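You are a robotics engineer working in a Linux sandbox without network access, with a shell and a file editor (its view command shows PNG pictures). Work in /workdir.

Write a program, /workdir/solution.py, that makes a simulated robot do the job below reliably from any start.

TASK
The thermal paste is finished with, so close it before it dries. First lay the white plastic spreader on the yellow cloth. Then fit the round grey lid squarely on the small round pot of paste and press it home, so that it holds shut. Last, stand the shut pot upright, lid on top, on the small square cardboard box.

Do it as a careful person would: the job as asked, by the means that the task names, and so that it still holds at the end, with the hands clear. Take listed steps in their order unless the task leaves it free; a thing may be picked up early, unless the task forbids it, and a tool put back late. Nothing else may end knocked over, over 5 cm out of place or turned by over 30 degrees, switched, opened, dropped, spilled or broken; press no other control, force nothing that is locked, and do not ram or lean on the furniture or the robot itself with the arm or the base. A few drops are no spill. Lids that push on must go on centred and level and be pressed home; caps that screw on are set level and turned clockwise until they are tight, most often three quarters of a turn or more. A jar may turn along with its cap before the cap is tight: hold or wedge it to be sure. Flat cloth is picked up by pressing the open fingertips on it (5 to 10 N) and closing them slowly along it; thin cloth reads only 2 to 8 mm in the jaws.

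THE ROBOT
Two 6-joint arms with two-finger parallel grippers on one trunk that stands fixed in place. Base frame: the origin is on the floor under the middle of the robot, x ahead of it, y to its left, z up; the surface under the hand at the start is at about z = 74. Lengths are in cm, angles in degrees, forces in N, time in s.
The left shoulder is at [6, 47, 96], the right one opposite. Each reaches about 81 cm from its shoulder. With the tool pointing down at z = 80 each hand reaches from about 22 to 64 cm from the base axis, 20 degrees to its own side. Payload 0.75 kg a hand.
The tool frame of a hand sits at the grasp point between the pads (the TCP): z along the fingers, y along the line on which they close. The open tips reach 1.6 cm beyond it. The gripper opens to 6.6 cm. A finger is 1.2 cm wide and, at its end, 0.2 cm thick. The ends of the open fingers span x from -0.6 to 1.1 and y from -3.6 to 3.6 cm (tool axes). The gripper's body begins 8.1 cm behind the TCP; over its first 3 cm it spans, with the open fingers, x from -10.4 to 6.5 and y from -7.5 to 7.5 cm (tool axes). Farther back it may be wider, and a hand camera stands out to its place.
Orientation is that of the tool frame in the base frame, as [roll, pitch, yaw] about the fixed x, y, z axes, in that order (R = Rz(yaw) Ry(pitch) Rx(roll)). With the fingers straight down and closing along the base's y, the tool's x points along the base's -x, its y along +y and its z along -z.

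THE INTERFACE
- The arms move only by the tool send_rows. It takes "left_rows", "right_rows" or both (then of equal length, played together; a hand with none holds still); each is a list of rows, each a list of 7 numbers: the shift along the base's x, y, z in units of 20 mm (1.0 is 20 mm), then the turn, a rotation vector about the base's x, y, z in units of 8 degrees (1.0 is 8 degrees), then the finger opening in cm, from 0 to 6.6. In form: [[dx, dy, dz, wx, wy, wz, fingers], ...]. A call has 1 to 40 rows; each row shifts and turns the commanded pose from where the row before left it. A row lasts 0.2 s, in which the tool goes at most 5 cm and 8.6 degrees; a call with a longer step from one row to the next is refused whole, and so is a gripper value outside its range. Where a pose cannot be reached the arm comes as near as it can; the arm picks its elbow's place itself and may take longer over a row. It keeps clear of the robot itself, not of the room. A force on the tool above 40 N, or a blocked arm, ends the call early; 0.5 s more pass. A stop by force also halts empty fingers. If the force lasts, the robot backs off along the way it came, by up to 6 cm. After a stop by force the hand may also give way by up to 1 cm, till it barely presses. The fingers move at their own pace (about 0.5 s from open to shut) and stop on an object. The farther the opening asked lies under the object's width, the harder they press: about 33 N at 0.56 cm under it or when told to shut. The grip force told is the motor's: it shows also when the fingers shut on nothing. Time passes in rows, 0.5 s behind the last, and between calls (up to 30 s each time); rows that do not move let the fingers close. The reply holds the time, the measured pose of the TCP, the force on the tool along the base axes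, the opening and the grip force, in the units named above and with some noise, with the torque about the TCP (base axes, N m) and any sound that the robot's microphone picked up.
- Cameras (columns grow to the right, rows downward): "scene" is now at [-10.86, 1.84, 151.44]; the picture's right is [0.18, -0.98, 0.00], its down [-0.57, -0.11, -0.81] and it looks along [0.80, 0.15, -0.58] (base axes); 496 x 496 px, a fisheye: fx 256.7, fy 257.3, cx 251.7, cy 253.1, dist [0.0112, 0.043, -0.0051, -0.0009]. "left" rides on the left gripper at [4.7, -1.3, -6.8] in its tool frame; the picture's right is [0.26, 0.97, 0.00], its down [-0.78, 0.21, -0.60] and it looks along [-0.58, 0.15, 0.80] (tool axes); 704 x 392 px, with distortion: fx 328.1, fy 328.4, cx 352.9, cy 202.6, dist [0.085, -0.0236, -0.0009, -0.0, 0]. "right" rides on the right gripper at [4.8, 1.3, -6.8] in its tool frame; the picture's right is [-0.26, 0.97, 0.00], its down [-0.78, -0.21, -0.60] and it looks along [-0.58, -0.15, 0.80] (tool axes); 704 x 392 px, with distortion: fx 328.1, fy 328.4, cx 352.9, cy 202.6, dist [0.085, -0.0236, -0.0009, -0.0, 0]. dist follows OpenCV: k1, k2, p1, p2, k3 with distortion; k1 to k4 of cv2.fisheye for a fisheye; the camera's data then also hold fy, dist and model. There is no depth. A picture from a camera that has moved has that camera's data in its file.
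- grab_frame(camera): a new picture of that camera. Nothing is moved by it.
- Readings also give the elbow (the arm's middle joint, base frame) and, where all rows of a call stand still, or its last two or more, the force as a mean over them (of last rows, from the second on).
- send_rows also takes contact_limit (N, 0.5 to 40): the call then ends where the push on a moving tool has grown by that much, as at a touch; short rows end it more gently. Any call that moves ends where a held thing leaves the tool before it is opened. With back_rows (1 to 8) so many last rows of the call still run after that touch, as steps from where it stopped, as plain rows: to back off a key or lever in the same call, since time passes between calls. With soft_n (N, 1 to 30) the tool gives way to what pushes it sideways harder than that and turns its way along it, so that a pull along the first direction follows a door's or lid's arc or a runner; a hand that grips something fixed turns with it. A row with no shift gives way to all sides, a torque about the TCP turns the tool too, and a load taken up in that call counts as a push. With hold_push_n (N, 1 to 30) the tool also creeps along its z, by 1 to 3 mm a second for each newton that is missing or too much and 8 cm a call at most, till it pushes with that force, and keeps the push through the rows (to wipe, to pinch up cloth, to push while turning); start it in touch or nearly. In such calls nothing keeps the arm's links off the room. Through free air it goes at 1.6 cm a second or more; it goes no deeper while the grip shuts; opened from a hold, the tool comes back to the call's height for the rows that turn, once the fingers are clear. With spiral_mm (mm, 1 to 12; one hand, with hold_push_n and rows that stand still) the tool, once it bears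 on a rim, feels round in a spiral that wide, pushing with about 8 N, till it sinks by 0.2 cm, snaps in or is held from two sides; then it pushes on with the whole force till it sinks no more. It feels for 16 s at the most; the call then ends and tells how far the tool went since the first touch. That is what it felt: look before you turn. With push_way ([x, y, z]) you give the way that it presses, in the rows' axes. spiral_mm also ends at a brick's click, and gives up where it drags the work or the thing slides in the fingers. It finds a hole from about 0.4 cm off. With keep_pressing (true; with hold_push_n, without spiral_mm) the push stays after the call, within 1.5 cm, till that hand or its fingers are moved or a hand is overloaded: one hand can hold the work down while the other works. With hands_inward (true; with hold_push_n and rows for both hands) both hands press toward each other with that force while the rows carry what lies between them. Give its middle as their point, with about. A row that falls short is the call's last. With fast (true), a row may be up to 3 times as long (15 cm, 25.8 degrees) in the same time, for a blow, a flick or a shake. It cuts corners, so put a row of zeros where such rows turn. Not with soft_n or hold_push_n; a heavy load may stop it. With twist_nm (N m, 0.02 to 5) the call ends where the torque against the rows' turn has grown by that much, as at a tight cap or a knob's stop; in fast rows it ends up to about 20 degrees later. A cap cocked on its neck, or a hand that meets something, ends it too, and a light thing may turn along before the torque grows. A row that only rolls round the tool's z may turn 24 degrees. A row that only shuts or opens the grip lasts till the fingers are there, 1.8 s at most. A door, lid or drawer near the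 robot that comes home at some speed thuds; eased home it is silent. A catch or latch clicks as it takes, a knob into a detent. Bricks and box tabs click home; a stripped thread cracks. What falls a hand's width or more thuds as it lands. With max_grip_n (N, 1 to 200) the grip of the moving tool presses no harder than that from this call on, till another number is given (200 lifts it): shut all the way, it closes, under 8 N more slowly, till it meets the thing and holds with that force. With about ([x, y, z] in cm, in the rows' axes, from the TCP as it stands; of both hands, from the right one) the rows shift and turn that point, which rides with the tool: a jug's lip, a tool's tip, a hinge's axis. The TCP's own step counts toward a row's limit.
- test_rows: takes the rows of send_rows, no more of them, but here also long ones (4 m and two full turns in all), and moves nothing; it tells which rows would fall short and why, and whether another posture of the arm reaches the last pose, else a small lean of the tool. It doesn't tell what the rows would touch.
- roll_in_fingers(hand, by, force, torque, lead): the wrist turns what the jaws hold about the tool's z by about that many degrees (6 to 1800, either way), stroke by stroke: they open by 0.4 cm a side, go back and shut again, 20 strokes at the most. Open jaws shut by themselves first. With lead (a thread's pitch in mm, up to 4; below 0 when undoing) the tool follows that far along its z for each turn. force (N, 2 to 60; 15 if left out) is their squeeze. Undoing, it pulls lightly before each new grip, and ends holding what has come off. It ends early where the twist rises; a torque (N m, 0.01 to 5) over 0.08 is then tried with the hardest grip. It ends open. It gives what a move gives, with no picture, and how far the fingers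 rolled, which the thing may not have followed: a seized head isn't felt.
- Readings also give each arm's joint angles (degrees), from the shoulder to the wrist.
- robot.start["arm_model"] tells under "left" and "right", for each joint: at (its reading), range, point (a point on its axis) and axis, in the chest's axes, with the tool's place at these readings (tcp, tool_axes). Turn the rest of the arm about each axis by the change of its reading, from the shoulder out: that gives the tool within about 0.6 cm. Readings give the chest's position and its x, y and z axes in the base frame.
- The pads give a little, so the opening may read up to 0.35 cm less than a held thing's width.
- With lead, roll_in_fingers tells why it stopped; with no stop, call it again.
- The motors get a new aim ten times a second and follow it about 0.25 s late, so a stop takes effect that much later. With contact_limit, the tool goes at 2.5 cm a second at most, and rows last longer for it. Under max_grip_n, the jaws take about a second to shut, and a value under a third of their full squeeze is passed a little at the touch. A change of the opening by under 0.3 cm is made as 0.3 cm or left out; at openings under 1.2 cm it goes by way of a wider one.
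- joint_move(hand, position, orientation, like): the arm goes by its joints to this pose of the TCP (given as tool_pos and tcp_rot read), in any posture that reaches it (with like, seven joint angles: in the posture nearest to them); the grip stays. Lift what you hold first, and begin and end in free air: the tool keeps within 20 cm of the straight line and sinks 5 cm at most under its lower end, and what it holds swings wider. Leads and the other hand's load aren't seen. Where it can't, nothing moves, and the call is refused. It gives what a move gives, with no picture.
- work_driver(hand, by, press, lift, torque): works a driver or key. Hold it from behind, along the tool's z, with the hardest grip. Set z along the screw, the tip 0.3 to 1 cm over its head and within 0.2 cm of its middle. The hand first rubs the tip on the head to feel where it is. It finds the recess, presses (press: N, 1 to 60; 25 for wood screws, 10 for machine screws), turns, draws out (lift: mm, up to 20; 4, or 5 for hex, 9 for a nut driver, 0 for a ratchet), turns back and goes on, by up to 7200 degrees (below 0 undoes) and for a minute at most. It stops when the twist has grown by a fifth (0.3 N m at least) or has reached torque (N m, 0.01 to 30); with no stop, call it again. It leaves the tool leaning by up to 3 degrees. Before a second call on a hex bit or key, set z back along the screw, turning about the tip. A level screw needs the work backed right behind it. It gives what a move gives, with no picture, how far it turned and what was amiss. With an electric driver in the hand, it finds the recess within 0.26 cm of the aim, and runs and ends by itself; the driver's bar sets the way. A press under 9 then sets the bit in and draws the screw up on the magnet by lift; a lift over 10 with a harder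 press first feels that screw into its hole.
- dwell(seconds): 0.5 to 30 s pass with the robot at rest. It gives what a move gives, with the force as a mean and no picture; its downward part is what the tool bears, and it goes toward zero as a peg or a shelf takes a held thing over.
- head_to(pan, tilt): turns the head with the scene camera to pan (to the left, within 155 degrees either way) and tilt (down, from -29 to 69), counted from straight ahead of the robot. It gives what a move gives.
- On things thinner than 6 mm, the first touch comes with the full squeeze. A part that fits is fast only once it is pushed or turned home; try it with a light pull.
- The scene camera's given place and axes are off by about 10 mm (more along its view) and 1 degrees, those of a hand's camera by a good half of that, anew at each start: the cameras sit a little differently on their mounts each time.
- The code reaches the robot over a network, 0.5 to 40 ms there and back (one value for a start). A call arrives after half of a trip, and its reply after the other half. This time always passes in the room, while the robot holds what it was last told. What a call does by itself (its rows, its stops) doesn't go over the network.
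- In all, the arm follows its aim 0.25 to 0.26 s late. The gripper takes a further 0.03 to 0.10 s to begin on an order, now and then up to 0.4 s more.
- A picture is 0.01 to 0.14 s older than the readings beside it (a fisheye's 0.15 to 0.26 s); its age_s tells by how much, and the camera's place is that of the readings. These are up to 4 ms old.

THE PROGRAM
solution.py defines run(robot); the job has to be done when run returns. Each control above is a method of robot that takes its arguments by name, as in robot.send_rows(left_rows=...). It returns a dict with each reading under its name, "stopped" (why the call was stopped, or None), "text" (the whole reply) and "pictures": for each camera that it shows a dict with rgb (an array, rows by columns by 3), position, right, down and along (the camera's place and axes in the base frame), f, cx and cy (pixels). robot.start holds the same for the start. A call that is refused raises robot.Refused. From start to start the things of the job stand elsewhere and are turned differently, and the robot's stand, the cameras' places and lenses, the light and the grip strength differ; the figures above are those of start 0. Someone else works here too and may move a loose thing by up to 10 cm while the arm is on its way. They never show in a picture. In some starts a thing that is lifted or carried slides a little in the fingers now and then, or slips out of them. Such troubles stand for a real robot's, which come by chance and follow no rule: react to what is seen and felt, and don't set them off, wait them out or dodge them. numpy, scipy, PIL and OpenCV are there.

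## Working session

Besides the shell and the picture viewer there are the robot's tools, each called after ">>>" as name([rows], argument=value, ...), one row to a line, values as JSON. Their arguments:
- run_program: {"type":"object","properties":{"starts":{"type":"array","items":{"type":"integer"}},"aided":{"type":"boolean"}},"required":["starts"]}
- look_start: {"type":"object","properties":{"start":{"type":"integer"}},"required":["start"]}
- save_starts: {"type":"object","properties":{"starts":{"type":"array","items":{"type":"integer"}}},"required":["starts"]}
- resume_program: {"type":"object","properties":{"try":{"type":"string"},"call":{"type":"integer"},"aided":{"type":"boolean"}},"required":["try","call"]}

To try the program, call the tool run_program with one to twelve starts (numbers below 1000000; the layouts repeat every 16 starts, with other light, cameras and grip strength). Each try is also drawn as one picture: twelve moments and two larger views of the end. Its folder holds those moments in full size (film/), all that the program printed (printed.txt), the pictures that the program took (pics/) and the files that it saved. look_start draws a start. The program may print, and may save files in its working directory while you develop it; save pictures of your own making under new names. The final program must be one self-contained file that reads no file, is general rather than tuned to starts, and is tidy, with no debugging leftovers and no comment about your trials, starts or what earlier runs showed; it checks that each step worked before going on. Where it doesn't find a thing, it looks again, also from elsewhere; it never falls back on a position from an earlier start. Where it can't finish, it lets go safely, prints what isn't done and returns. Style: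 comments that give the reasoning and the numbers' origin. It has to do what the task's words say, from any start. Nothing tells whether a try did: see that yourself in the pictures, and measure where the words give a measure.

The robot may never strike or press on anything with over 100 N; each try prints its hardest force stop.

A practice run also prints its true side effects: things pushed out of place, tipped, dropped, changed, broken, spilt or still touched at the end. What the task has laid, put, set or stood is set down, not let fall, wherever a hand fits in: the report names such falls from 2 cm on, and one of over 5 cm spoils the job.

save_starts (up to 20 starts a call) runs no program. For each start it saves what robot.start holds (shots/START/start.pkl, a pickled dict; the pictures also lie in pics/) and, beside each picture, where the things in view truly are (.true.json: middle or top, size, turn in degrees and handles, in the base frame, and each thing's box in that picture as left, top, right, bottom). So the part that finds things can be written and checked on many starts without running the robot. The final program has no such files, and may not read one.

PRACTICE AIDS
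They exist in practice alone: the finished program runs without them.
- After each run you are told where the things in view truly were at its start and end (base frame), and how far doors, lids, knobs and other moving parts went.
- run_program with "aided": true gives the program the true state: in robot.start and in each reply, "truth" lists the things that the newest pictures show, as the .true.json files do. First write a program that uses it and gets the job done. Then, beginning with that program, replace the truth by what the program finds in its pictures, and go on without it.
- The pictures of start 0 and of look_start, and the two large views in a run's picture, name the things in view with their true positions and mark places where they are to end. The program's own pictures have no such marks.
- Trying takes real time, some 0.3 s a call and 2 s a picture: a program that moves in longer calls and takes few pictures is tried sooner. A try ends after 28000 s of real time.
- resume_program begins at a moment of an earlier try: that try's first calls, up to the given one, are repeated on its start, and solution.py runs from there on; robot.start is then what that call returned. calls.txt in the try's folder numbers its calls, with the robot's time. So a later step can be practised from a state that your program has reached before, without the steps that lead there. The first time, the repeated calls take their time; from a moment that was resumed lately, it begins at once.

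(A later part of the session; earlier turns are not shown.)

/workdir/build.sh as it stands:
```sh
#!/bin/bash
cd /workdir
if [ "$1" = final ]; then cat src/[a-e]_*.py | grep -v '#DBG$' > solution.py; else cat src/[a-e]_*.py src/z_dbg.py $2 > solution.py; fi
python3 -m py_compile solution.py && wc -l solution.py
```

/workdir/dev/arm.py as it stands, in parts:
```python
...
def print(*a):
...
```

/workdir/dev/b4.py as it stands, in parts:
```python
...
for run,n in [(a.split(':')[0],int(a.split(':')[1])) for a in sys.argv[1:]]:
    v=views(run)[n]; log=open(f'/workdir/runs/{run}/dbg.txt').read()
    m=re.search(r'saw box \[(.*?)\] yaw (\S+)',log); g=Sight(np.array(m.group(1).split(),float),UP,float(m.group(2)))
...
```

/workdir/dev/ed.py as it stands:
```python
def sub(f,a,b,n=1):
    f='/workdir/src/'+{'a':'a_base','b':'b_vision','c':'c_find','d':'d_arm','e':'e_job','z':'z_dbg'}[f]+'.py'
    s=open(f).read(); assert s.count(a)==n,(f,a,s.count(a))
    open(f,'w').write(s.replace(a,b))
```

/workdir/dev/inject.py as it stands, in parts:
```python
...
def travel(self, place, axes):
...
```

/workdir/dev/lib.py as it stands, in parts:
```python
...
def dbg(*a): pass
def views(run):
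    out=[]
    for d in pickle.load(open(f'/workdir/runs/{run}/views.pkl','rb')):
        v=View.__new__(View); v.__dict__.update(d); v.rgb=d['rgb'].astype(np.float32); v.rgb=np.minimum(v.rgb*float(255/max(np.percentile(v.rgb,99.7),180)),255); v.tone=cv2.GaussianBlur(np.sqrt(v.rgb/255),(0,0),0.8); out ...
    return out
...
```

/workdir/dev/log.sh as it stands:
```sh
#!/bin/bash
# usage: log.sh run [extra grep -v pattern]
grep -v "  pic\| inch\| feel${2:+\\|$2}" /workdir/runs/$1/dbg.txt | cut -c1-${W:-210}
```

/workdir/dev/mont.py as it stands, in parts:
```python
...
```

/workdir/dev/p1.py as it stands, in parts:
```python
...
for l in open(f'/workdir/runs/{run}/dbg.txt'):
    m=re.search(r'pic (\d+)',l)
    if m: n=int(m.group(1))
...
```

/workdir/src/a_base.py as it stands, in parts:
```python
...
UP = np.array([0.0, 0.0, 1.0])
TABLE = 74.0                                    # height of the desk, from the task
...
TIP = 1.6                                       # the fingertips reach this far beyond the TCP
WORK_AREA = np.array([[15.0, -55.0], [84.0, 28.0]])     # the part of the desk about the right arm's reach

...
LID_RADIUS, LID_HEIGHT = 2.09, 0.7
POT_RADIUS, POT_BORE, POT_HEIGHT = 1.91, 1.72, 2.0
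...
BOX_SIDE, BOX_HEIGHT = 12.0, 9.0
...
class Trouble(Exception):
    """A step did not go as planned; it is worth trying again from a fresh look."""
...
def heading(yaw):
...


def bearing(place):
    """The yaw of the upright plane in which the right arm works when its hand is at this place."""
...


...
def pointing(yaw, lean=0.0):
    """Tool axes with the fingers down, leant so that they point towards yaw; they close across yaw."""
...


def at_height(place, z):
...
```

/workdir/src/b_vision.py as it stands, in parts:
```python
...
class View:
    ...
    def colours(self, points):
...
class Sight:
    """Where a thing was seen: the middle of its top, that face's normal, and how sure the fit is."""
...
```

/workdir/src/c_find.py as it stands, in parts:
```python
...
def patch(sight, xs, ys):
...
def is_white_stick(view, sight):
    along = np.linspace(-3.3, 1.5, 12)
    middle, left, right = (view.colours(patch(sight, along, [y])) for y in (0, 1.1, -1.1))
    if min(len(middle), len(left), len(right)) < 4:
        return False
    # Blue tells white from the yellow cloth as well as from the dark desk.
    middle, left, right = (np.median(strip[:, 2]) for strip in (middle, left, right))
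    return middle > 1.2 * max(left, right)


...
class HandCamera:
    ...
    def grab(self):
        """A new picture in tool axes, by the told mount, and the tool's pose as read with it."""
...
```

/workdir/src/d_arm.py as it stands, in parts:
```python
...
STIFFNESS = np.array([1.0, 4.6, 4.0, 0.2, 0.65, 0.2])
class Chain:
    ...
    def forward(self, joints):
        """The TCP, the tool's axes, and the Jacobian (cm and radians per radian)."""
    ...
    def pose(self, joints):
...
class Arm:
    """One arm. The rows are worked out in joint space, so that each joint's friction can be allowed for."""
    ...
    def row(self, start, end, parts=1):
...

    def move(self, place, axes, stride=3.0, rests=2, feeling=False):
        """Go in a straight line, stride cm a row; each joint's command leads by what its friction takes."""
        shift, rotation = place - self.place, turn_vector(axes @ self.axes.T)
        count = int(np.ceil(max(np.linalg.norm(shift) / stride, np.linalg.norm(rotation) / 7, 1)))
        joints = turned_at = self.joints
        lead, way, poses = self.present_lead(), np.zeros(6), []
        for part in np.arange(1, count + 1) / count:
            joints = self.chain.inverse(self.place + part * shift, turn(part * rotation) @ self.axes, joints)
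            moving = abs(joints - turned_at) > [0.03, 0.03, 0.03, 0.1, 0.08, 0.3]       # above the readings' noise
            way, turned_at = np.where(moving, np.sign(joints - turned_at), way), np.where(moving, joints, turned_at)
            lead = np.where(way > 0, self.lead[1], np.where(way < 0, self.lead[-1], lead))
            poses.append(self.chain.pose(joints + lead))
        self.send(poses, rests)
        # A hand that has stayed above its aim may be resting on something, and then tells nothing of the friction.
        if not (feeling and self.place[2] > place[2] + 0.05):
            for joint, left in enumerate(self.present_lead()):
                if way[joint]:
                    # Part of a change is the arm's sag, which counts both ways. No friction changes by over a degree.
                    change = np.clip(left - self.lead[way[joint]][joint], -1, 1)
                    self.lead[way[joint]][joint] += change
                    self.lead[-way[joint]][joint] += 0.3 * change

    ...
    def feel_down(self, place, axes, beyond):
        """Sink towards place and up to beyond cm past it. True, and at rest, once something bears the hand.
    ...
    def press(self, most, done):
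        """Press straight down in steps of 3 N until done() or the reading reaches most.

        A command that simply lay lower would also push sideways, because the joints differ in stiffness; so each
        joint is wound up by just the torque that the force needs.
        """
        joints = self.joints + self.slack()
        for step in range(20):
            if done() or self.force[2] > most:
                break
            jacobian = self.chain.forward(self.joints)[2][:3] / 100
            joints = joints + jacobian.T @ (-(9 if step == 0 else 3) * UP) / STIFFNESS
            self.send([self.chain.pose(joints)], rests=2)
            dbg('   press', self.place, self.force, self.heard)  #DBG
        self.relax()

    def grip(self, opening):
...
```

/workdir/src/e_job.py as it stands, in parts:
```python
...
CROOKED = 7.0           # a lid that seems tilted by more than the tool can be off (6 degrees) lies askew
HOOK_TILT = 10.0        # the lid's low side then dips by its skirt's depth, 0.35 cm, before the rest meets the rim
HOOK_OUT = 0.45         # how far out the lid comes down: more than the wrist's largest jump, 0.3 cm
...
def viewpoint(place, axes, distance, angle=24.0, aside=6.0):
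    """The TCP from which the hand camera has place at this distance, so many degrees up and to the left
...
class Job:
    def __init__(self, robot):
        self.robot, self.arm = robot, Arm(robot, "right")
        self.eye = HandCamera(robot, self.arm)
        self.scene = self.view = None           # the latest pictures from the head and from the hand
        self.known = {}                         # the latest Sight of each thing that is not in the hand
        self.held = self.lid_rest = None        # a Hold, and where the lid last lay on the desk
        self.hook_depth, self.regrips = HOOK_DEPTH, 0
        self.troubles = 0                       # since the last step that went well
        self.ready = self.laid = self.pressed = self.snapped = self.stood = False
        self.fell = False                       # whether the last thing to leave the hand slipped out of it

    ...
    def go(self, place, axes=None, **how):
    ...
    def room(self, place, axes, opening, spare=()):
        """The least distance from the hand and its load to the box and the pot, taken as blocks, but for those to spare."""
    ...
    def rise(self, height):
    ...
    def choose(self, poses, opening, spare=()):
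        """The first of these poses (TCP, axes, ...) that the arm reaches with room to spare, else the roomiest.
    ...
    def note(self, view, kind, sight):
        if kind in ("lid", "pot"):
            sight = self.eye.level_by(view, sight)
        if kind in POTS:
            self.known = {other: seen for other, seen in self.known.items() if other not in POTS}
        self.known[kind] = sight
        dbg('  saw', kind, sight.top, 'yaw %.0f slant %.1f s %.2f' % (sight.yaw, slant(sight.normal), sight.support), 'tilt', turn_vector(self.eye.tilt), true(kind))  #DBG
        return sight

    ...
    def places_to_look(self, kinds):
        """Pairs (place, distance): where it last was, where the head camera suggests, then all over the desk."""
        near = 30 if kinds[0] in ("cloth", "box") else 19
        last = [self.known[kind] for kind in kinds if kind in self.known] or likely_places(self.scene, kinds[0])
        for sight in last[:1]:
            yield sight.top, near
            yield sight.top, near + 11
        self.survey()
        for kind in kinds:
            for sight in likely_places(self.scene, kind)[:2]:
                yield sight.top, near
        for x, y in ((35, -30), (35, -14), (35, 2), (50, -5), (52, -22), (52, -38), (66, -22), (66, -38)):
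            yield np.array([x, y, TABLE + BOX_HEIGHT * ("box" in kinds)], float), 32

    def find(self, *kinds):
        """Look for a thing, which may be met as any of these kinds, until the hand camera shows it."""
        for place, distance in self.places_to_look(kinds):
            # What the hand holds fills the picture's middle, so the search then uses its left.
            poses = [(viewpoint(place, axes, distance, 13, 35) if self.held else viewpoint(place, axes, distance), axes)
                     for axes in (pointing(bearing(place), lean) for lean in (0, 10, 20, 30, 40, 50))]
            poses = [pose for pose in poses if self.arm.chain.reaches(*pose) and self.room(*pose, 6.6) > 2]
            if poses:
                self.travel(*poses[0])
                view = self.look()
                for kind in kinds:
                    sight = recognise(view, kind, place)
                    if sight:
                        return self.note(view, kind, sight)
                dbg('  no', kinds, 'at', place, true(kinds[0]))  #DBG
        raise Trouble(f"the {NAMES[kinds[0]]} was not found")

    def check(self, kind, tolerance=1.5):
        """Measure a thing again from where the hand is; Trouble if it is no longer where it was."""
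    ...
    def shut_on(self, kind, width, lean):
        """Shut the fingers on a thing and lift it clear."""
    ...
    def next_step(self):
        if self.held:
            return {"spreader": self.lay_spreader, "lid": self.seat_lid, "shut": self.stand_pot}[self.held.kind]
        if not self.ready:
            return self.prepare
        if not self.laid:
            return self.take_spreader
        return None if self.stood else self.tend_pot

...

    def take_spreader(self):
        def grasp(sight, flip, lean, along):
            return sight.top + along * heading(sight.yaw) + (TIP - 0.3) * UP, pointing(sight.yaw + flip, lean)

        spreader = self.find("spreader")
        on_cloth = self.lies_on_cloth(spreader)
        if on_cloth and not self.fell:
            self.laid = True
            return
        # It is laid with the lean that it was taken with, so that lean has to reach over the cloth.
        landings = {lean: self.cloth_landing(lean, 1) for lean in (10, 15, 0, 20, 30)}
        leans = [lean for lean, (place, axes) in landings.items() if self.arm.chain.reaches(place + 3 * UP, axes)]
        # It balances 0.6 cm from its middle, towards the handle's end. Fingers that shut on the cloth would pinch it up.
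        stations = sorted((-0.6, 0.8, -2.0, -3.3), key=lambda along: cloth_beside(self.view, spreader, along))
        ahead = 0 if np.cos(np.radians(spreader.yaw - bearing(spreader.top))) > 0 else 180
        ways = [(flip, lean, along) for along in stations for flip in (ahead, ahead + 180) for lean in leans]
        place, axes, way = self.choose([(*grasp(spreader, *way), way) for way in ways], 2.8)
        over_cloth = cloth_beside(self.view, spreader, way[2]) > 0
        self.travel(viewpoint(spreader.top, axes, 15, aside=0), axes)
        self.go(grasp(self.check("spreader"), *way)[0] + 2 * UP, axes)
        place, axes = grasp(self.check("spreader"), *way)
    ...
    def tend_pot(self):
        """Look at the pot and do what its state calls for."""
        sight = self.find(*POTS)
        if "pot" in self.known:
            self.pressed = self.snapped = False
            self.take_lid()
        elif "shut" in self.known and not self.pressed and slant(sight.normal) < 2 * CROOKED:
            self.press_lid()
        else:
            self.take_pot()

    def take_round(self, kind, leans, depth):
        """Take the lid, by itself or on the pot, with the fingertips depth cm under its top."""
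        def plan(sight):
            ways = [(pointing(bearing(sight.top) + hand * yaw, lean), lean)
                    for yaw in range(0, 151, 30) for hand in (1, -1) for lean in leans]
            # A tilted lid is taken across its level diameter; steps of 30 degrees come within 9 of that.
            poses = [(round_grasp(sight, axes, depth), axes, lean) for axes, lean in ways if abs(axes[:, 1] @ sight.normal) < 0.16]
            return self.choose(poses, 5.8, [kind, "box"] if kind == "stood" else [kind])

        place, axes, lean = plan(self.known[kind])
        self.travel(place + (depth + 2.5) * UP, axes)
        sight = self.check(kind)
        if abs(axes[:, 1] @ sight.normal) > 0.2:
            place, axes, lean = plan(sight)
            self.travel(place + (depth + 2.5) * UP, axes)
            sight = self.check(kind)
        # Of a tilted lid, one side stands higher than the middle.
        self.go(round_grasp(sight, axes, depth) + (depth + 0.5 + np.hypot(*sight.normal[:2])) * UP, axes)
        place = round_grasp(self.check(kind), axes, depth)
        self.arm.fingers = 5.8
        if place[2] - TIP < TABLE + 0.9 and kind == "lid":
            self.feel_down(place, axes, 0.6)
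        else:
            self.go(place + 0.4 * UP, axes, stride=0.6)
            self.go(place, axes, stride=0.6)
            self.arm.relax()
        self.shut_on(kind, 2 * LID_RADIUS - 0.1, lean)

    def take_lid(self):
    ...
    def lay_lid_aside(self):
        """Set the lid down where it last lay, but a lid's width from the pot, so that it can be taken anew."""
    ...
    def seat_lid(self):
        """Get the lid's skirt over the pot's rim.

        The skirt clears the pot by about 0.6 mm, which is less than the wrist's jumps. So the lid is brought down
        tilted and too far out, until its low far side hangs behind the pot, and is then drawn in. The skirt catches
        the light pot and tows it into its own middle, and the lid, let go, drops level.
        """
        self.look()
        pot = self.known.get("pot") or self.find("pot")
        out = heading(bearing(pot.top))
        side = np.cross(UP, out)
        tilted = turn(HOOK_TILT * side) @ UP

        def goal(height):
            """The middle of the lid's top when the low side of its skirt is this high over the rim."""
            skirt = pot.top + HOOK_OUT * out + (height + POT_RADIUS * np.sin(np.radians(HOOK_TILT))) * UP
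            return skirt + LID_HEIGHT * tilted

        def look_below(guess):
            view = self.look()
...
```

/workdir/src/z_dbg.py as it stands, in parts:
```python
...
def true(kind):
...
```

View /workdir/pics/m.png

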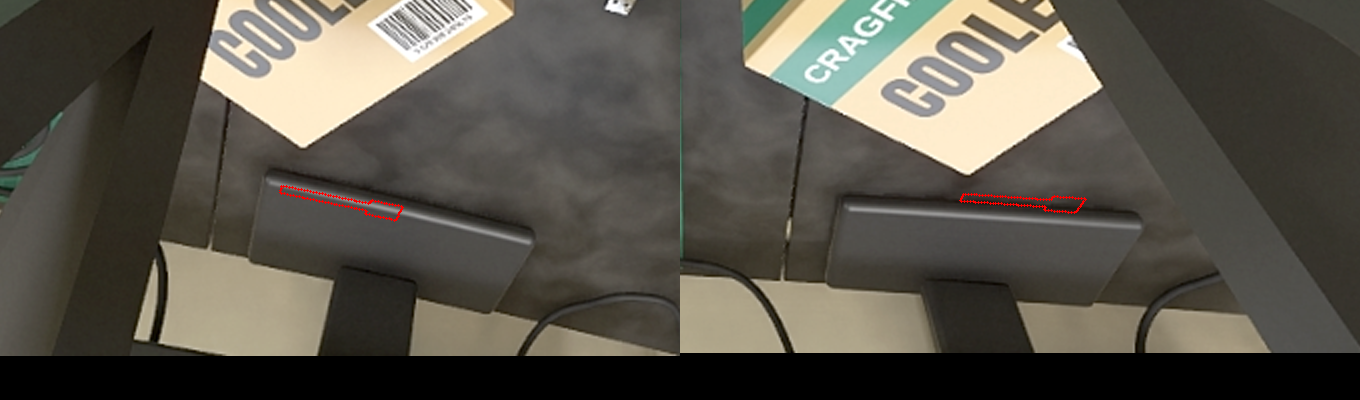

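```bash
cd /workdir/dev && cat > s2.py <<'EOF'
from lib import *
import re,os
res=[]
for run in sorted(os.listdir('/workdir/runs')):
    if not run.startswith(('019','020','021','022')) or not os.path.exists(f'/workdir/runs/{run}/views.pkl'): continue
    V=None
    for l in open(f'/workdir/runs/{run}/dbg.txt'):
        m=re.search(r'pic (\d+)',l)
        if m: n=int(m[1])
        m=re.search(r'saw spreader \[(.*?)\] yaw (\S+) .* s (\S+)',l)
        if m:
            V=V or views(run); v=V[n]; s=Sight(np.array(m[1].split(),float),UP,float(m[2]))
            along=np.linspace(-3.3,1.5,12)
            c=[np.median(v.colours(patch(s,along,[y])),0) for y in (0,1.1,-1.1)]
            res.append((c[0][2],c[0].max(),c[0][2]/max(c[1][2],c[2][2]),float(m[3]),run,n,s.top.round(0)))
res.sort(key=lambda r:r[0])
for r in res[:22]: print('%.0f %.0f %.2f %.2f'%r[:4],*r[4:])
print(len(res))
EOF
python3 s2.py
```

```text
93 96 1.67 0.70 022_start78 17 [ 80. -24.  74.]
140 162 2.10 0.96 019_start28 7 [37.  4. 74.]
142 201 2.44 0.98 021_start45 7 [37.  4. 75.]
143 200 2.00 1.00 022_start64 7 [32.  1. 75.]
143 178 2.00 1.00 020_start41 7 [39.  3. 74.]
144 196 2.36 0.99 021_start51 7 [42.  1. 75.]
144 188 2.21 0.96 019_start35 7 [42.  2. 75.]
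153 215 2.44 0.89 020_start37 7 [36.  5. 74.]
154 172 3.59 1.00 019_start34 5 [ 31. -16.  75.]
158 161 2.28 0.62 022_start78 18 [ 82. -16.  74.]
159 208 2.72 1.00 021_start51 5 [ 35. -21.  75.]
161 197 2.08 0.97 021_start44 7 [36.  3. 74.]
163 207 1.74 0.92 020_start20 7 [29.  5. 74.]
163 192 2.80 1.00 019_start34 4 [ 31. -15.  75.]
165 197 3.80 0.79 020_start41 3 [ 46. -14.  74.]
165 218 2.48 0.94 021_start53 7 [35.  6. 75.]
166 192 2.22 0.96 019_start34 7 [33.  1. 75.]
166 205 3.09 0.83 022_start78 3 [ 26. -11.  75.]
168 195 4.76 0.86 021_start50 5 [ 31. -16.  75.]
168 203 3.16 0.96 021_start44 5 [ 35. -10.  75.]
168 206 2.10 0.98 022_start80 7 [35.  2. 75.]
168 208 2.16 0.95 022_start95 7 [29.  3. 74.]
170
```

```bash
cd /workdir && cat > dev/g1.py <<'EOF'

def run(robot):
    import re
    job = Job(robot); arm = job.arm
    Arm(robot, "left").move(np.array([28.0, 38.0, 105.0]), pointing(0))
    arm.move(np.array([34.0, -15.0, 84.0]), pointing(30))
    f = open('g.txt', 'w')
    for opening, cases in ((4.1, [(y, bearing([26, y]), lean, z) for y in (-12, -20, -28) for lean in (0, 5, 15) for z in (77.5,)] + [(-20, 53, 5, 81), (-20, 53, 5, 86), (-20, 53, 5, 92)]),
                           (0, [(-12, 0, l, z) for l in (-20, -30, -40) for z in (75.8, 79)] + [(-12, 180, 35, 75.8), (-12, 15, -30, 75.8)]),
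                           (6.6, [(-12, 0, l, z) for l in (-20, -30) for z in (76.2, 80, 85, 95)])):
      arm.grip(opening)
      for y, yaw, lean, z in cases:
        axes = pointing(yaw, lean)
        p = np.array([30.0, y, z])
        rows = [arm.row(arm.command, (p, axes))] + [[-0.25, 0, 0, 0, 0, 0, opening]] * 34
        m = re.search(r'\(row (\d+): (.*?); short by ([\d.]+)', robot.test_rows(right_rows=rows)["text"])
        f.write('%s y %s yaw %.0f lean %s z %s minx %s\n' % (opening, y, yaw, lean, z, m and round(30-0.5*(int(m[1])-1)+float(m[3]), 1)))
    f.close()
EOF
./build.sh dev dev/g1.py; grep -h "pot below" runs/022_start62/dbg.txt runs/022_start94/dbg.txt | cut -c1-120
```

```text
1435 solution.py
   90   pot below [ 25.89 -20.38  76.21] s 0.81 85 lid off [-0.12 -0.04  2.18] tilt [-0.2  10.66  0.  ] Tpot[25.9, -20.6
   92   pot below [ 25.96 -20.4   76.22] s 0.77 82 lid off [ 0.01 -0.    1.12] tilt [-0.03  9.83  0.  ] Tpot[25.9, -20.6
   94   pot below [ 26.01 -20.39  76.18] s 0.76 70 lid off [-0.05 -0.02  0.31] tilt [0.08 9.97 0.  ] Tpot[25.9, -20.6, 7
   97   pot below [ 26.02 -20.41  76.21] s 0.58 48 lid off [-0.06 -0.   -0.47] tilt [ 0.09 10.25  0.  ] Tpot[25.9, -20.6
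   98   pot below [ 25.7  -20.62  76.23] s 1.00 20 lid off [-0.58 -0.02 -0.55] tilt [0.69 5.82 0.  ] Tpot[25.6, -20.8, 7
   94   pot below [ 25.79 -20.24  76.24] s 0.80 93 lid off [ 0.08 -0.03  2.33] tilt [ 0.06 10.29  0.  ] Tpot[25.9, -20.6
   96   pot below [ 25.85 -20.29  76.21] s 0.80 79 lid off [0.   0.24 0.98] tilt [ 0.02 10.1   0.  ] Tpot[25.9, -20.6, 7
   98   pot below [ 25.9  -20.28  76.2 ] s 0.75 73 lid off [0.01 0.1  0.39] tilt [-0.24  9.99  0.  ] Tpot[25.9, -20.6, 7
  100   pot below [ 25.91 -20.3   76.18] s 0.77 65 lid off [ 0.02  0.12 -0.3 ] tilt [-0.29 10.07  0.  ] Tpot[25.9, -20.6
  101   pot below [ 25.03 -21.    75.95] s 0.26 76 lid off [ 0.18 -0.26 -0.21] tilt [-0.16  8.54  0.  ] Tpot[25.6, -20.9
```

>>> run_program(starts=[78], aided=true)

```text
start 78: the program ran to its end; ended at 12 s after 33 calls; force stops 0; side effects: none; picture: runs/024_start78/film.png
truly, at the start (base frame, cm): paste spreader middle [26.8, -11.5, 74.2], turned -75.0 degrees; yellow lint-free cloth middle [30.5, 3.7, 74.1], its own corners [[22.3, -4.6, 74.1], [37.7, -4.5, 74.1], [38.2, 11.0, 74.1], [22.8, 10.9, 74.1]], 100% lying open; pot of thermal paste middle [25.9, -20.6, 74.9], turned 122.0 degrees; boxed cooler middle [56.4, -28.3, 78.5], turned 148.0 degrees; lid of the paste pot middle [36.0, -29.0, 74.3], turned 0.0 degrees; yellow-tagged hard disk middle [48.8, 7.5, 75.3], turned 90.0 degrees; network card middle [47.2, -49.9, 75.1], turned 0.0 degrees; white-tagged hard disk middle [48.8, 19.5, 75.3], turned 90.0 degrees; usb stick middle [56.0, -13.0, 74.4], turned 0.0 degrees; dusting brush middle [61.0, -51.7, 74.6], turned 90.0 degrees; eight gigabyte memory module middle [45.0, -65.0, 74.4], turned 0.0 degrees; green antistatic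 mat top [56.0, -53.0, 74.2], turned 0.0 degrees; monitor power button middle [82.2, -38.0, 85.4], slid to -0.0 (shut 0.0, open 0.2); test monitor middle [83.8, -19.5, 93.2], turned 0.0 degrees; bottle of cleaning alcohol middle [64.0, 28.0, 85.2], turned 0.0 degrees
truly, at the end (base frame, cm): paste spreader middle [26.8, -11.5, 74.2], turned -75.0 degrees; yellow lint-free cloth middle [30.5, 3.7, 74.1], its own corners [[22.3, -4.6, 74.1], [37.7, -4.5, 74.1], [38.2, 11.0, 74.1], [22.8, 10.9, 74.1]], 100% lying open; pot of thermal paste middle [25.9, -20.6, 74.9], turned 122.0 degrees; boxed cooler middle [56.4, -28.3, 78.5], turned 148.0 degrees; lid of the paste pot middle [36.0, -29.0, 74.3], turned 0.0 degrees; usb stick middle [56.0, -13.0, 74.4], turned 0.0 degrees; yellow-tagged hard disk middle [48.8, 7.5, 75.3], turned 90.0 degrees; case screw middle [44.0, 51.9, 74.8], turned 0.0 degrees; white-tagged hard disk middle [48.8, 19.5, 75.3], turned 90.0 degrees; network card middle [47.2, -49.9, 75.1], turned 0.0 degrees; case screw middle [46.0, 52.1, 74.8], turned 17.0 degrees; screw dish middle [46.0, 53.0, 74.9], turned 0.0 degrees; case screw middle [46.0, 54.0, 74.8], turned 68.0 degrees; case screw middle [48.0, 51.9, 74.8], turned 34.0 degrees; case screw middle [48.0, 54.2, 74.8], turned 85.0 degrees
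truly, parts that move: monitor power button slides from 0 (shut) to 2 (open) mm: -0 at the start, -0 to -0 on the way, -0 at the end
```

```bash
cd /workdir && cat runs/024_start78/g.txt; grep -n "" runs/022_start78/calls.txt | sed -n 27,38p
```

```text
4.1 y -12 yaw 60 lean 0 z 77.5 minx 23.3
4.1 y -12 yaw 60 lean 5 z 77.5 minx 23.4
4.1 y -12 yaw 60 lean 15 z 77.5 minx 23.8
4.1 y -20 yaw 53 lean 0 z 77.5 minx 23.2
4.1 y -20 yaw 53 lean 5 z 77.5 minx 23.4
4.1 y -20 yaw 53 lean 15 z 77.5 minx 23.8
4.1 y -28 yaw 44 lean 0 z 77.5 minx 23.0
4.1 y -28 yaw 44 lean 5 z 77.5 minx 23.3
4.1 y -28 yaw 44 lean 15 z 77.5 minx 23.9
4.1 y -20 yaw 53 lean 5 z 81 minx 21.8
4.1 y -20 yaw 53 lean 5 z 86 minx None
4.1 y -20 yaw 53 lean 5 z 92 minx None
0 y -12 yaw 0 lean -20 z 75.8 minx 18.9
0 y -12 yaw 0 lean -20 z 79 minx 19.2
0 y -12 yaw 0 lean -30 z 75.8 minx 18.8
0 y -12 yaw 0 lean -30 z 79 minx 19.4
0 y -12 yaw 0 lean -40 z 75.8 minx 18.8
0 y -12 yaw 0 lean -40 z 79 minx 19.6
0 y -12 yaw 180 lean 35 z 75.8 minx 18.3
0 y -12 yaw 15 lean -30 z 75.8 minx 19.0
6.6 y -12 yaw 0 lean -20 z 76.2 minx 18.9
6.6 y -12 yaw 0 lean -20 z 80 minx 19.3
6.6 y -12 yaw 0 lean -20 z 85 minx None
6.6 y -12 yaw 0 lean -20 z 95 minx None
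6.6 y -12 yaw 0 lean -30 z 76.2 minx 18.9
6.6 y -12 yaw 0 lean -30 z 80 minx 19.4
6.6 y -12 yaw 0 lean -30 z 85 minx None
6.6 y -12 yaw 0 lean -30 z 95 minx None
27:27 39.6 s send_rows
28:28 41.3 s send_rows
29:29 43.7 s send_rows
30:30 43.7 s grab_frame
31:31 46.2 s send_rows
32:32 46.2 s grab_frame
33:33 50.5 s send_rows
34:34 51.5 s head_to
35:35 52.5 s dwell
36:36 52.5 s grab_frame
37:37 56.5 s send_rows
38:38 56.5 s grab_frame
```

```bash
cd /workdir && cat > dev/g1.py <<'EOF'

def run(robot):
    job = Job(robot); arm = job.arm
    arm.move(np.array([30.0, -12.0, 90.0]), pointing(20))
    for p, ax in (([22.0, -12, 86], pointing(0, -35)), ([30.0, -12, 84], pointing(0, -50))):
        arm.move(np.array(p), ax)
        job.eye.grab()
    arm.move(np.array([30.0, -12.0, 90.0]), pointing(60))
    arm.move(np.array([28.0, -12.0, 86.0]), pointing(170))
    job.eye.grab()
EOF
./build.sh dev dev/g1.py
```

```text
1427 solution.py
```

>>> resume_program(try="runs/022_start78", call=32, aided=true)

```text
start 78: the program ran to its end; ended at 60 s after 8 calls; force stops 0; side effects: none; picture: runs/025_start78/film.png
truly, at the start (base frame, cm): paste spreader middle [26.8, -11.5, 74.2], turned -75.0 degrees; yellow lint-free cloth middle [30.5, 3.7, 74.1], its own corners [[22.3, -4.6, 74.1], [37.7, -4.5, 74.1], [38.2, 11.0, 74.1], [22.8, 10.9, 74.1]], 100% lying open; pot of thermal paste middle [25.9, -20.6, 74.9], turned 122.0 degrees; boxed cooler middle [56.4, -28.3, 78.5], turned 148.0 degrees; lid of the paste pot middle [36.0, -29.0, 74.3], turned 0.0 degrees; yellow-tagged hard disk middle [48.8, 7.5, 75.3], turned 90.0 degrees; network card middle [47.2, -49.9, 75.1], turned 0.0 degrees; white-tagged hard disk middle [48.8, 19.5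, 75.3], turned 90.0 degrees; usb stick middle [56.0, -13.0, 74.4], turned 0.0 degrees; dusting brush middle [61.0, -51.7, 74.6], turned 90.0 degrees; eight gigabyte memory module middle [45.0, -65.0, 74.4], turned 0.0 degrees; green antistatic mat top [56.0, -53.0, 74.2], turned 0.0 degrees; monitor power button middle [82.2, -38.0, 85.4], slid to -0.0 (shut 0.0, open 0.2); test monitor middle [83.8, -19.5, 93.2], turned 0.0 degrees; bottle of cleaning alcohol middle [64.0, 28.0, 85.2], turned 0.0 degrees
truly, at the end (base frame, cm): paste spreader middle [17.0, -11.9, 74.2], turned -71.0 degrees; yellow lint-free cloth middle [30.5, 3.7, 74.1], its own corners [[22.3, -4.6, 74.1], [37.7, -4.5, 74.1], [38.2, 11.0, 74.1], [22.8, 10.9, 74.1]], 100% lying open; pot of thermal paste middle [25.9, -20.6, 74.9], turned 122.0 degrees; boxed cooler middle [56.4, -28.3, 78.5], turned 148.0 degrees; lid of the paste pot middle [36.0, -29.0, 74.3], turned 0.0 degrees; yellow-tagged hard disk middle [48.8, 7.5, 75.3], turned 90.0 degrees; bottle of cleaning alcohol trigger middle [60.9, 28.0, 92.0], turned to -0.0 degrees (shut 0.0, open 20.0); case screw middle [44.0, 51.9, 74.8], turned 0.0 degrees; case screw middle [46.0, 52.1, 74.8], turned 17.0 degrees; screw dish middle [46.0, 53.0, 74.9], turned 0.0 degrees; white-tagged hard disk middle [48.8, 19.5, 75.3], turned 90.0 degrees; case screw middle [46.0, 54.0, 74.8], turned 68.0 degrees; case screw middle [48.0, 51.9, 74.8], turned 34.0 degrees; case screw middle [48.0, 54.2, 74.8], turned 85.0 degrees; network card middle [47.2, -49.9, 75.1], turned 0.0 degrees
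truly, parts that move: monitor power button slides from 0 (shut) to 2 (open) mm: -0 at the start, -0 to -0 on the way, -0 at the end; bottle of cleaning alcohol trigger turns from 0 (shut) to 20 (open) degrees: -0 at the start, -0 to -0 on the way, -0 at the end
```

```bash
cd /workdir && ls runs/025_start78/pics; python3 -c "
import cv2,numpy as np,glob
a=[cv2.imread(f) for f in sorted(glob.glob('runs/025_start78/pics/*_right.png'))[-3:]]
a=[(255*(x/255)**.6).astype(np.uint8) for x in a]
f=sorted(glob.glob('runs/025_start78/film/*'))[-1]; print(f)
b=cv2.resize(cv2.imread(f),(704,392))
cv2.imwrite('pics/m.png',np.vstack([np.hstack(a[:2]),np.hstack([a[2],b])]))"
```

```text
040_right.json
040_right.png
044_right.json
044_right.png
046_right.json
046_right.png
050_right.json
050_right.png
runs/025_start78/film/11_60s.png
```

View /workdir/pics/m.png

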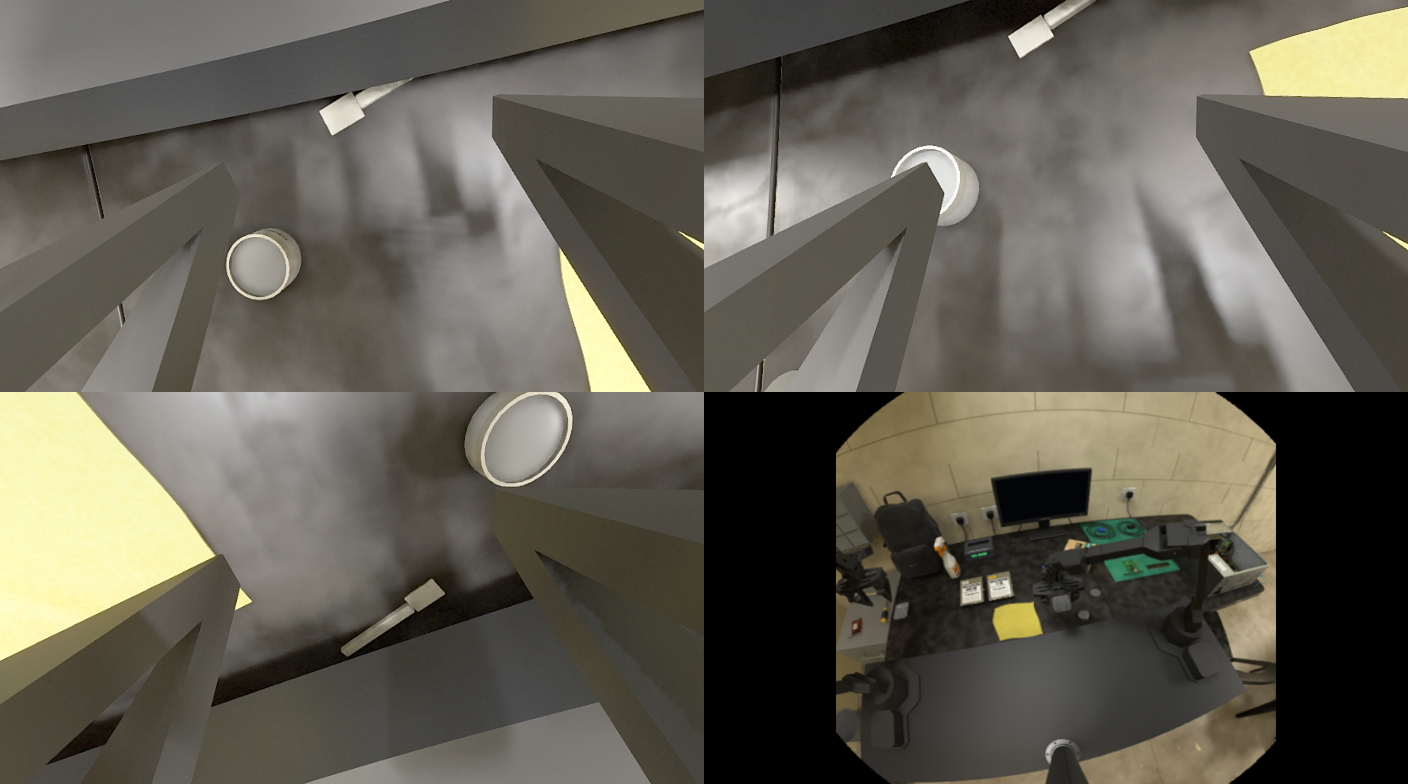

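```bash
cd /workdir/dev && python3 - <<'EOF'
from ed import sub
sub('a','WORK_AREA = np.array([[15.0, -55.0], [84.0, 28.0]])','WORK_AREA = np.array([[12.0, -55.0], [84.0, 28.0]])')
sub('c','''    # Blue tells white from the yellow cloth as well as from the dark desk.
    middle, left, right = (np.median(strip[:, 2]) for strip in (middle, left, right))
    return middle > 1.2 * max(left, right)''','''    # Blue tells white from the yellow cloth as well as from the dark desk; glints on black things are dimmer.
    middle, left, right = (np.median(strip[:, 2]) for strip in (middle, left, right))
    return middle > max(1.2 * left, 1.2 * right, 100)''')
sub('d','''    def move(self, place, axes, stride=3.0, rests=2, feeling=False):
        """Go in a straight line, stride cm a row; each joint's command leads by what its friction takes."""''','''    def wind_up(self, joints, force):
        """How much farther each joint's command has to lead for the TCP to press straight down with this force."""
        return self.chain.forward(joints)[2][:3].T @ (-force * UP) / 100 / STIFFNESS

    def move(self, place, axes, stride=3.0, rests=2, feeling=False, pressing=0.0):
        """Go in a straight line, stride cm a row; each joint's command leads by what its friction takes."""''')
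sub('d','''            poses.append(self.chain.pose(joints + lead))''','''            poses.append(self.chain.pose(joints + lead + self.wind_up(joints, pressing)))''')
sub('d','''        if not (feeling and self.place[2] > place[2] + 0.05):''','''        if not (pressing or feeling and self.place[2] > place[2] + 0.05):''')
sub('d','''            jacobian = self.chain.forward(self.joints)[2][:3] / 100
            joints = joints + jacobian.T @ (-(9 if step == 0 else 3) * UP) / STIFFNESS
''','''            joints = joints + self.wind_up(self.joints, 9 if step == 0 else 3)
''')
sub('e','''HOOK_TILT = 10.0 ''','''# The robot's stand reaches over the desk to x = 18. It keeps the TCP beyond x = 19 if the fingers point back at it
# and beyond 22 to 25 otherwise (by test_rows), so things that lie nearer than this are first fetched out.
CORNERED = {"spreader": 23.0, "pot": 25.0}
HOOK_TILT = 10.0 ''')
sub('e','''        self.known = {}                         # the latest Sight of each thing that is not in the hand
''','''        self.known = {}                         # the latest Sight of each thing that is not in the hand
        self.first = {}                         # where each thing was first seen
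''')
sub('e','''        self.known[kind] = sight
        dbg('  saw\'''','''        self.known[kind] = sight
        self.first.setdefault(kind, sight.top)
        dbg('  saw\'''')
sub('e','''        for x, y in ((35, -30), (35, -14), (35, 2), (50, -5), (52, -22), (52, -38), (66, -22), (66, -38)):
            yield np.array([x, y, TABLE + BOX_HEIGHT * ("box" in kinds)], float), 32
''','''        grid = [(35, -30), (35, -14), (35, 2), (50, -5), (52, -22), (52, -38), (20, -5), (20, -17), (20, -29)]
        grid += [(66, -22), (66, -38)] if kinds[0] == "box" or "stood" in kinds else []
        for spot in sorted(grid, key=lambda spot: np.linalg.norm(spot - last[0].top[:2]) if last else 0):
            yield at_height(spot, TABLE + BOX_HEIGHT * ("box" in kinds)), 32
''')
sub('e','''            # What the hand holds fills the picture's middle, so the search then uses its left.
            poses = [(viewpoint(place, axes, distance, 13, 35) if self.held else viewpoint(place, axes, distance), axes)
                     for axes in (pointing(bearing(place), lean) for lean in (0, 10, 20, 30, 40, 50))]
''','''            ways = [pointing(0, -45)] * int(place[0] < 23) + [pointing(bearing(place), lean) for lean in range(0, 51, 10)]
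            # What the hand holds fills the picture's middle, so the search then uses its left.
            poses = [(viewpoint(place, axes, distance, *(13, 35) if self.held else ()), axes) for axes in ways]
''')
sub('e','''            return {"spreader": self.lay_spreader, "lid": self.seat_lid, "shut": self.stand_pot}[self.held.kind]''',
'''            steps = {"spreader": self.lay_spreader, "pot": self.put_back, "lid": self.seat_lid, "shut": self.stand_pot}
            return steps[self.held.kind]''')
sub('e','''    def take_spreader(self):
''','''    def way_out(self, kind):
        """The shift that takes a cornered thing well clear of the stand, to about where it was, since there is room."""
        return (np.maximum(self.first[kind], [29, -np.inf, -np.inf]) - self.known[kind].top) * [1, 1, 0]

    def tow_spreader(self):
        """Tow the spreader out by the shut fingertips on its outer end; their rubber holds better than the desk."""
        def touch(axes):
            sight = self.known["spreader"]
            end = sight.top + np.copysign(3.2, heading(sight.yaw)[0]) * heading(sight.yaw)
            return np.maximum(end - axes @ [-0.5, 0, TIP], [19, -np.inf, -np.inf])      # on the tips' lowest edge

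        ways = [pointing(0, lean) for lean in (-30, -20)]
        place, axes = self.choose([(touch(axes) + [2, 0, 2], axes) for axes in ways], 0.0)
        self.travel(place, axes)
        with suppress(Trouble):                 # from so near, the stand may hide too much of it
            self.check("spreader")
        self.arm.grip(0)
        self.feel_down(touch(axes), axes, 1.0)
        dbg('towing', self.arm.place, touch(axes), true('spreader'))  #DBG
        shift = self.way_out("spreader")
        self.go(self.arm.place + shift, stride=0.3, pressing=10)
        dbg('towed', self.arm.place, self.arm.force, true('spreader'))  #DBG
        self.known["spreader"].top += shift
        self.rise(2.0)
        self.arm.fingers = 6.6

    def take_spreader(self):
''')
sub('e','''            self.laid = True
            return
''','''            self.laid = True
            return
        if spreader.top[0] < CORNERED["spreader"]:
            self.tow_spreader()
            return
''')
sub('e','''            self.pressed = self.snapped = False
            self.take_lid()
''','''            self.pressed = self.snapped = False
            if sight.top[0] < CORNERED["pot"]:
                self.fetch_pot()
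            else:
                self.take_lid()
''')
sub('e','''        """Take the lid, by itself or on the pot, with the fingertips depth cm under its top."""''','''        """Take one of the round things with the fingertips depth cm under its top."""''')
sub('e','''        self.shut_on(kind, 2 * LID_RADIUS - 0.1, lean)
''','''        self.shut_on(kind, 2 * (POT_RADIUS if kind == "pot" else LID_RADIUS) - 0.1, lean)

    def fetch_pot(self):
        """Take the open pot from beside the stand; put_back then sets it down farther out."""
        shift = self.way_out("pot")
        self.take_round("pot", (-20, -30), POT_HEIGHT - 0.5)
        place, axes, kind = self.held.origin
        self.held.origin = (place + shift, axes, kind)
''')
sub('e','''        pot = self.known.get("pot") or self.find("pot")
''','''        pot = self.known.get("pot") or self.find("pot")
        if pot.top[0] < CORNERED["pot"] - 1:
            self.lay_lid_aside()
            raise Trouble("the pot stands too near the robot")
''')
EOF
cat inject.py; ls scen; head -20 scen/$(ls scen | head -1)
```

```text
import os
def _scenario():
    for f in sorted(os.listdir('/workdir/dev/scen')):
        try:
            os.remove('/workdir/dev/scen/' + f); return f.split('-')[1]
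        except OSError: pass
SC = {'name': None, 'done': False}
_travel, _take_pot, _look = Job.travel, Job.take_pot, Job.look
def drop(self):
    SC['done'] = True; dbg('INJECT', SC['name'], self.arm.place)
    self.arm.grip(self.arm.opening + 1.5); self.arm.grip(0); dbg('INJECTED', true('spreader'), true('lid'), true('pot'))
    raise Trouble('injected slip')
def travel(self, place, axes):
    n, h = SC['name'], self.held and self.held.kind
    if h and not SC['done']:
        here = self.arm.place.copy()
        def part(t, up=1.5):
            _travel(self, here + t * (place - here) * [1, 1, 0] + up * UP, turn(t * turn_vector(axes @ self.axes().T)) @ self.axes()); drop(self)
        if h == 'spreader':
            d = np.linalg.norm((place - here)[:2])
            if n == 'sp_cloth': part(0.85)
            if n == 'sp_edge': part(1 - 8 / d)
            if n == 'sp_desk': part(0.2)
        if h == 'lid':
            d = np.linalg.norm((place - here)[:2])
            if n == 'lid_desk': part(0.3, 2)
            if n == 'lid_pot': part(1, 2.5)
            if n == 'lid_off': part(1 - 2.3 / d, 2.5)
            if n == 'lid_off2': part(1 - 1.2 / d, 2.5)
            if n == 'lid_aside':
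                SC['done'] = True; _travel(self, place, axes); self.lay_lid_aside(); raise Trouble('injected crooked')
        if h == 'shut':
            if n == 'pot_low': drop(self)
            if n == 'pot_high': part(0.2, 8)
            if n == 'pot_box': _travel(self, place, axes); drop(self)
            if n == 'regrip':
                SC['done'] = True; self.put_back(); raise Trouble('injected regrip')
    _travel(self, place, axes)
Job.travel = travel
_run0 = _run
def _run(robot):
    SC['name'] = _scenario(); SC['done'] = False; dbg('SCENARIO', SC['name']); print('scenario', SC['name']); _run0(robot)head: error reading 'scen/': Is a directory
```

```bash
cd /workdir && ./build.sh
```

```text
1470 solution.py
```

>>> resume_program(try="runs/022_start78", call=32, aided=true)

```text
start 78: the program ran to its end; ended at 337 s after 179 calls; force stops 1, the hardest at 105 N; side effects: dust brush was pushed out of place; picture: runs/026_start78/film.png
truly, at the start (base frame, cm): paste spreader middle [26.8, -11.5, 74.2], turned -75.0 degrees; yellow lint-free cloth middle [30.5, 3.7, 74.1], its own corners [[22.3, -4.6, 74.1], [37.7, -4.5, 74.1], [38.2, 11.0, 74.1], [22.8, 10.9, 74.1]], 100% lying open; pot of thermal paste middle [25.9, -20.6, 74.9], turned 122.0 degrees; boxed cooler middle [56.4, -28.3, 78.5], turned 148.0 degrees; lid of the paste pot middle [36.0, -29.0, 74.3], turned 0.0 degrees; yellow-tagged hard disk middle [48.8, 7.5, 75.3], turned 90.0 degrees; network card middle [47.2, -49.9, 75.1], turned 0.0 degrees; white-tagged hard disk middle [48.8, 19.5, 75.3], turned 90.0 degrees; usb stick middle [56.0, -13.0, 74.4], turned 0.0 degrees; dusting brush middle [61.0, -51.7, 74.6], turned 90.0 degrees; eight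 gigabyte memory module middle [45.0, -65.0, 74.4], turned 0.0 degrees; green antistatic mat top [56.0, -53.0, 74.2], turned 0.0 degrees; monitor power button middle [82.2, -38.0, 85.4], slid to -0.0 (shut 0.0, open 0.2); test monitor middle [83.8, -19.5, 93.2], turned 0.0 degrees; bottle of cleaning alcohol middle [64.0, 28.0, 85.2], turned 0.0 degrees
truly, at the end (base frame, cm): yellow lint-free cloth middle [30.5, 3.7, 74.1], its own corners [[22.3, -4.6, 74.1], [37.7, -4.5, 74.1], [38.2, 11.0, 74.1], [22.8, 10.9, 74.1]], 100% lying open; pot of thermal paste middle [25.9, -20.6, 74.9], turned 122.0 degrees; boxed cooler middle [58.1, -26.8, 78.5], turned 161.0 degrees; lid of the paste pot middle [36.0, -29.0, 74.3], turned 0.0 degrees; bottle of cleaning alcohol trigger middle [60.9, 28.0, 92.0], turned to -0.0 degrees (shut 0.0, open 20.0); case screw middle [44.0, 51.9, 74.8], turned 0.0 degrees; yellow-tagged hard disk middle [48.8, 7.5, 75.3], turned 90.0 degrees; case screw middle [44.0, 54.2, 74.8], turned 51.0 degrees; case screw middle [46.0, 52.1, 74.8], turned 17.0 degrees; usb stick middle [56.0, -13.0, 74.4], turned 0.0 degrees; screw dish middle [46.0, 53.0, 74.9], turned 0.0 degrees; case screw middle [46.0, 54.0, 74.8], turned 68.0 degrees; case screw middle [48.0, 51.9, 74.8], turned 34.0 degrees; case screw middle [48.0, 54.2, 74.8], turned 85.0 degrees; white-tagged hard disk middle [48.8, 19.5, 75.3], turned 90.0 degrees; bottle of cleaning alcohol middle [64.0, 28.0, 85.2], turned 0.0 degrees
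truly, parts that move: monitor power button slides from 0 (shut) to 2 (open) mm: -0 at the start, -0 to -0 on the way, -0 at the end; bottle of cleaning alcohol trigger turns from 0 (shut) to 20 (open) degrees: -0 at the start, -0 to -0 on the way, -0 at the end; dock erase button slides from 0 (shut) to 2 (open) mm: -0 at the start, -0 to -0 on the way, -0 at the end
Trying again, since the spreader was not found.
Trying again, since stopped in row 6 (right hand): the force on the tool passed its limit at 105 N (the readings are from after the stop); the commanded pose is now the measured one.
Trying again, since the spreader was not found.
Trying again, since the spreader was not found.
Trying again, since the spreader was not found.
Trying again, since the spreader was not found.
Not done: the spreader is not on the cloth; the pot is not shut; the pot is not on the box.
```

```bash
cd /workdir && W=170 dev/log.sh 026_start78 "held\|press \|pot below" | head -70
```

```text
   46 == prepare
   57   saw cloth [29.78  4.94 74.  ] yaw 78 slant 0.0 s 0.97 tilt [0. 0. 0.] Tcloth[30.5, 3.7, 74.1]
   57 choose [27.89  0.92 79.03] [  8.56 -13.33  65.01] () room 1.50
   66 calib [-1.06 -0.34  1.05  0.2   0.43 -0.29] 1.00
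   72   saw box [ 56.2  -27.24  83.31] yaw 56 slant 0.0 s 0.71 tilt [0. 0. 0.] Tbox[56.4, -28.3, 78.5]0
   72 == take_spreader
   76   no ('spreader',) at [ 56.83 -35.83  74.3 ] 
   78   no ('spreader',) at [ 56.83 -35.83  74.3 ] 
   88   no ('spreader',) at [ 56.83 -35.83  74.3 ] 
   90   no ('spreader',) at [ 60.83 -38.33  74.3 ] 
   94   no ('spreader',) at [ 52. -38.  74.] 
   97   no ('spreader',) at [ 52. -22.  74.] 
  100   no ('spreader',) at [ 35. -30.  74.] 
  103   no ('spreader',) at [ 35. -14.  74.] Tspreader[17.0, -11.9, 74.2]0
  106   no ('spreader',) at [50. -5. 74.] 
  110   no ('spreader',) at [ 20. -29.  74.] 
  112   no ('spreader',) at [ 20. -17.  74.] Tspreader[17.0, -11.9, 74.2]0
  117   no ('spreader',) at [35.  2. 74.] Tspreader[17.0, -11.9, 74.2]0
  119   no ('spreader',) at [20. -5. 74.] 
  119 TROUBLE the spreader was not found
  123 == take_spreader
  128   no ('spreader',) at [ 56.83 -35.83  74.3 ] 
  131   no ('spreader',) at [ 56.83 -35.83  74.3 ] 
  141   no ('spreader',) at [ 56.83 -35.67  74.3 ] 
  143   no ('spreader',) at [ 60.83 -38.33  74.3 ] 
  146   no ('spreader',) at [ 52. -38.  74.] 
  147   no ('spreader',) at [ 52. -22.  74.] 
  149   no ('spreader',) at [ 35. -30.  74.] 
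  152 MOVED boxed cooler [56.4, -28.3, 78.5] [58.1, -26.8, 78.5] 0 tcp [ 67.41 -42.76  76.9 ]
  152 MOVED dusting brush [61.0, -51.7, 74.6] [67.2, -52.0, 74.6] 1 tcp [ 67.41 -42.76  76.9 ]
  152 STOP stopped in row 6 (right hand): the force on the tool passed its limit at 105 N (the readings are from after the stop); the commanded pose is now the measured o
  152 TROUBLE stopped in row 6 (right hand): the force on the tool passed its limit at 105 N (the readings are from after the stop); the commanded pose is now the measure
  157 == take_spreader
  161   no ('spreader',) at [ 56.83 -35.67  74.3 ] 
  164   no ('spreader',) at [ 56.83 -35.67  74.3 ] 
  174   no ('spreader',) at [ 52. -38.  74.] 
  177   no ('spreader',) at [ 52. -22.  74.] 
  180   no ('spreader',) at [ 35. -30.  74.] 
  183   no ('spreader',) at [ 35. -14.  74.] 
  186   no ('spreader',) at [50. -5. 74.] 
  190   no ('spreader',) at [ 20. -29.  74.] 
  193   no ('spreader',) at [ 20. -17.  74.] Tspreader[17.0, -11.9, 74.2]0
  197   no ('spreader',) at [35.  2. 74.] Tspreader[17.0, -11.9, 74.2]0
  200   no ('spreader',) at [20. -5. 74.] 
  200 TROUBLE the spreader was not found
  204 == take_spreader
  208   no ('spreader',) at [ 59.5 -35.   74.3] 
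  218   no ('spreader',) at [ 52. -38.  74.] 
  221   no ('spreader',) at [ 52. -22.  74.] 
  224   no ('spreader',) at [ 35. -30.  74.] 
  228   no ('spreader',) at [50. -5. 74.] 
  231   no ('spreader',) at [ 35. -14.  74.] 
  235   no ('spreader',) at [ 20. -29.  74.] 
  238   no ('spreader',) at [ 20. -17.  74.] Tspreader[17.0, -11.9, 74.2]0
  242   no ('spreader',) at [35.  2. 74.] Tspreader[17.0, -11.9, 74.2]0
  244   no ('spreader',) at [20. -5. 74.] 
  244 TROUBLE the spreader was not found
  248 == take_spreader
  253   no ('spreader',) at [ 59.5 -35.   74.3] 
  262   no ('spreader',) at [ 52. -38.  74.] 
  265   no ('spreader',) at [ 52. -22.  74.] 
  268   no ('spreader',) at [ 35. -30.  74.] 
  272   no ('spreader',) at [50. -5. 74.] 
  275   no ('spreader',) at [ 35. -14.  74.] 
  279   no ('spreader',) at [ 20. -29.  74.] 
  282   no ('spreader',) at [ 20. -17.  74.] Tspreader[17.0, -11.9, 74.2]0
  286   no ('spreader',) at [35.  2. 74.] Tspreader[17.0, -11.9, 74.2]0
  289   no ('spreader',) at [20. -5. 74.] 
  289 TROUBLE the spreader was not found
  293 == take_spreader
```

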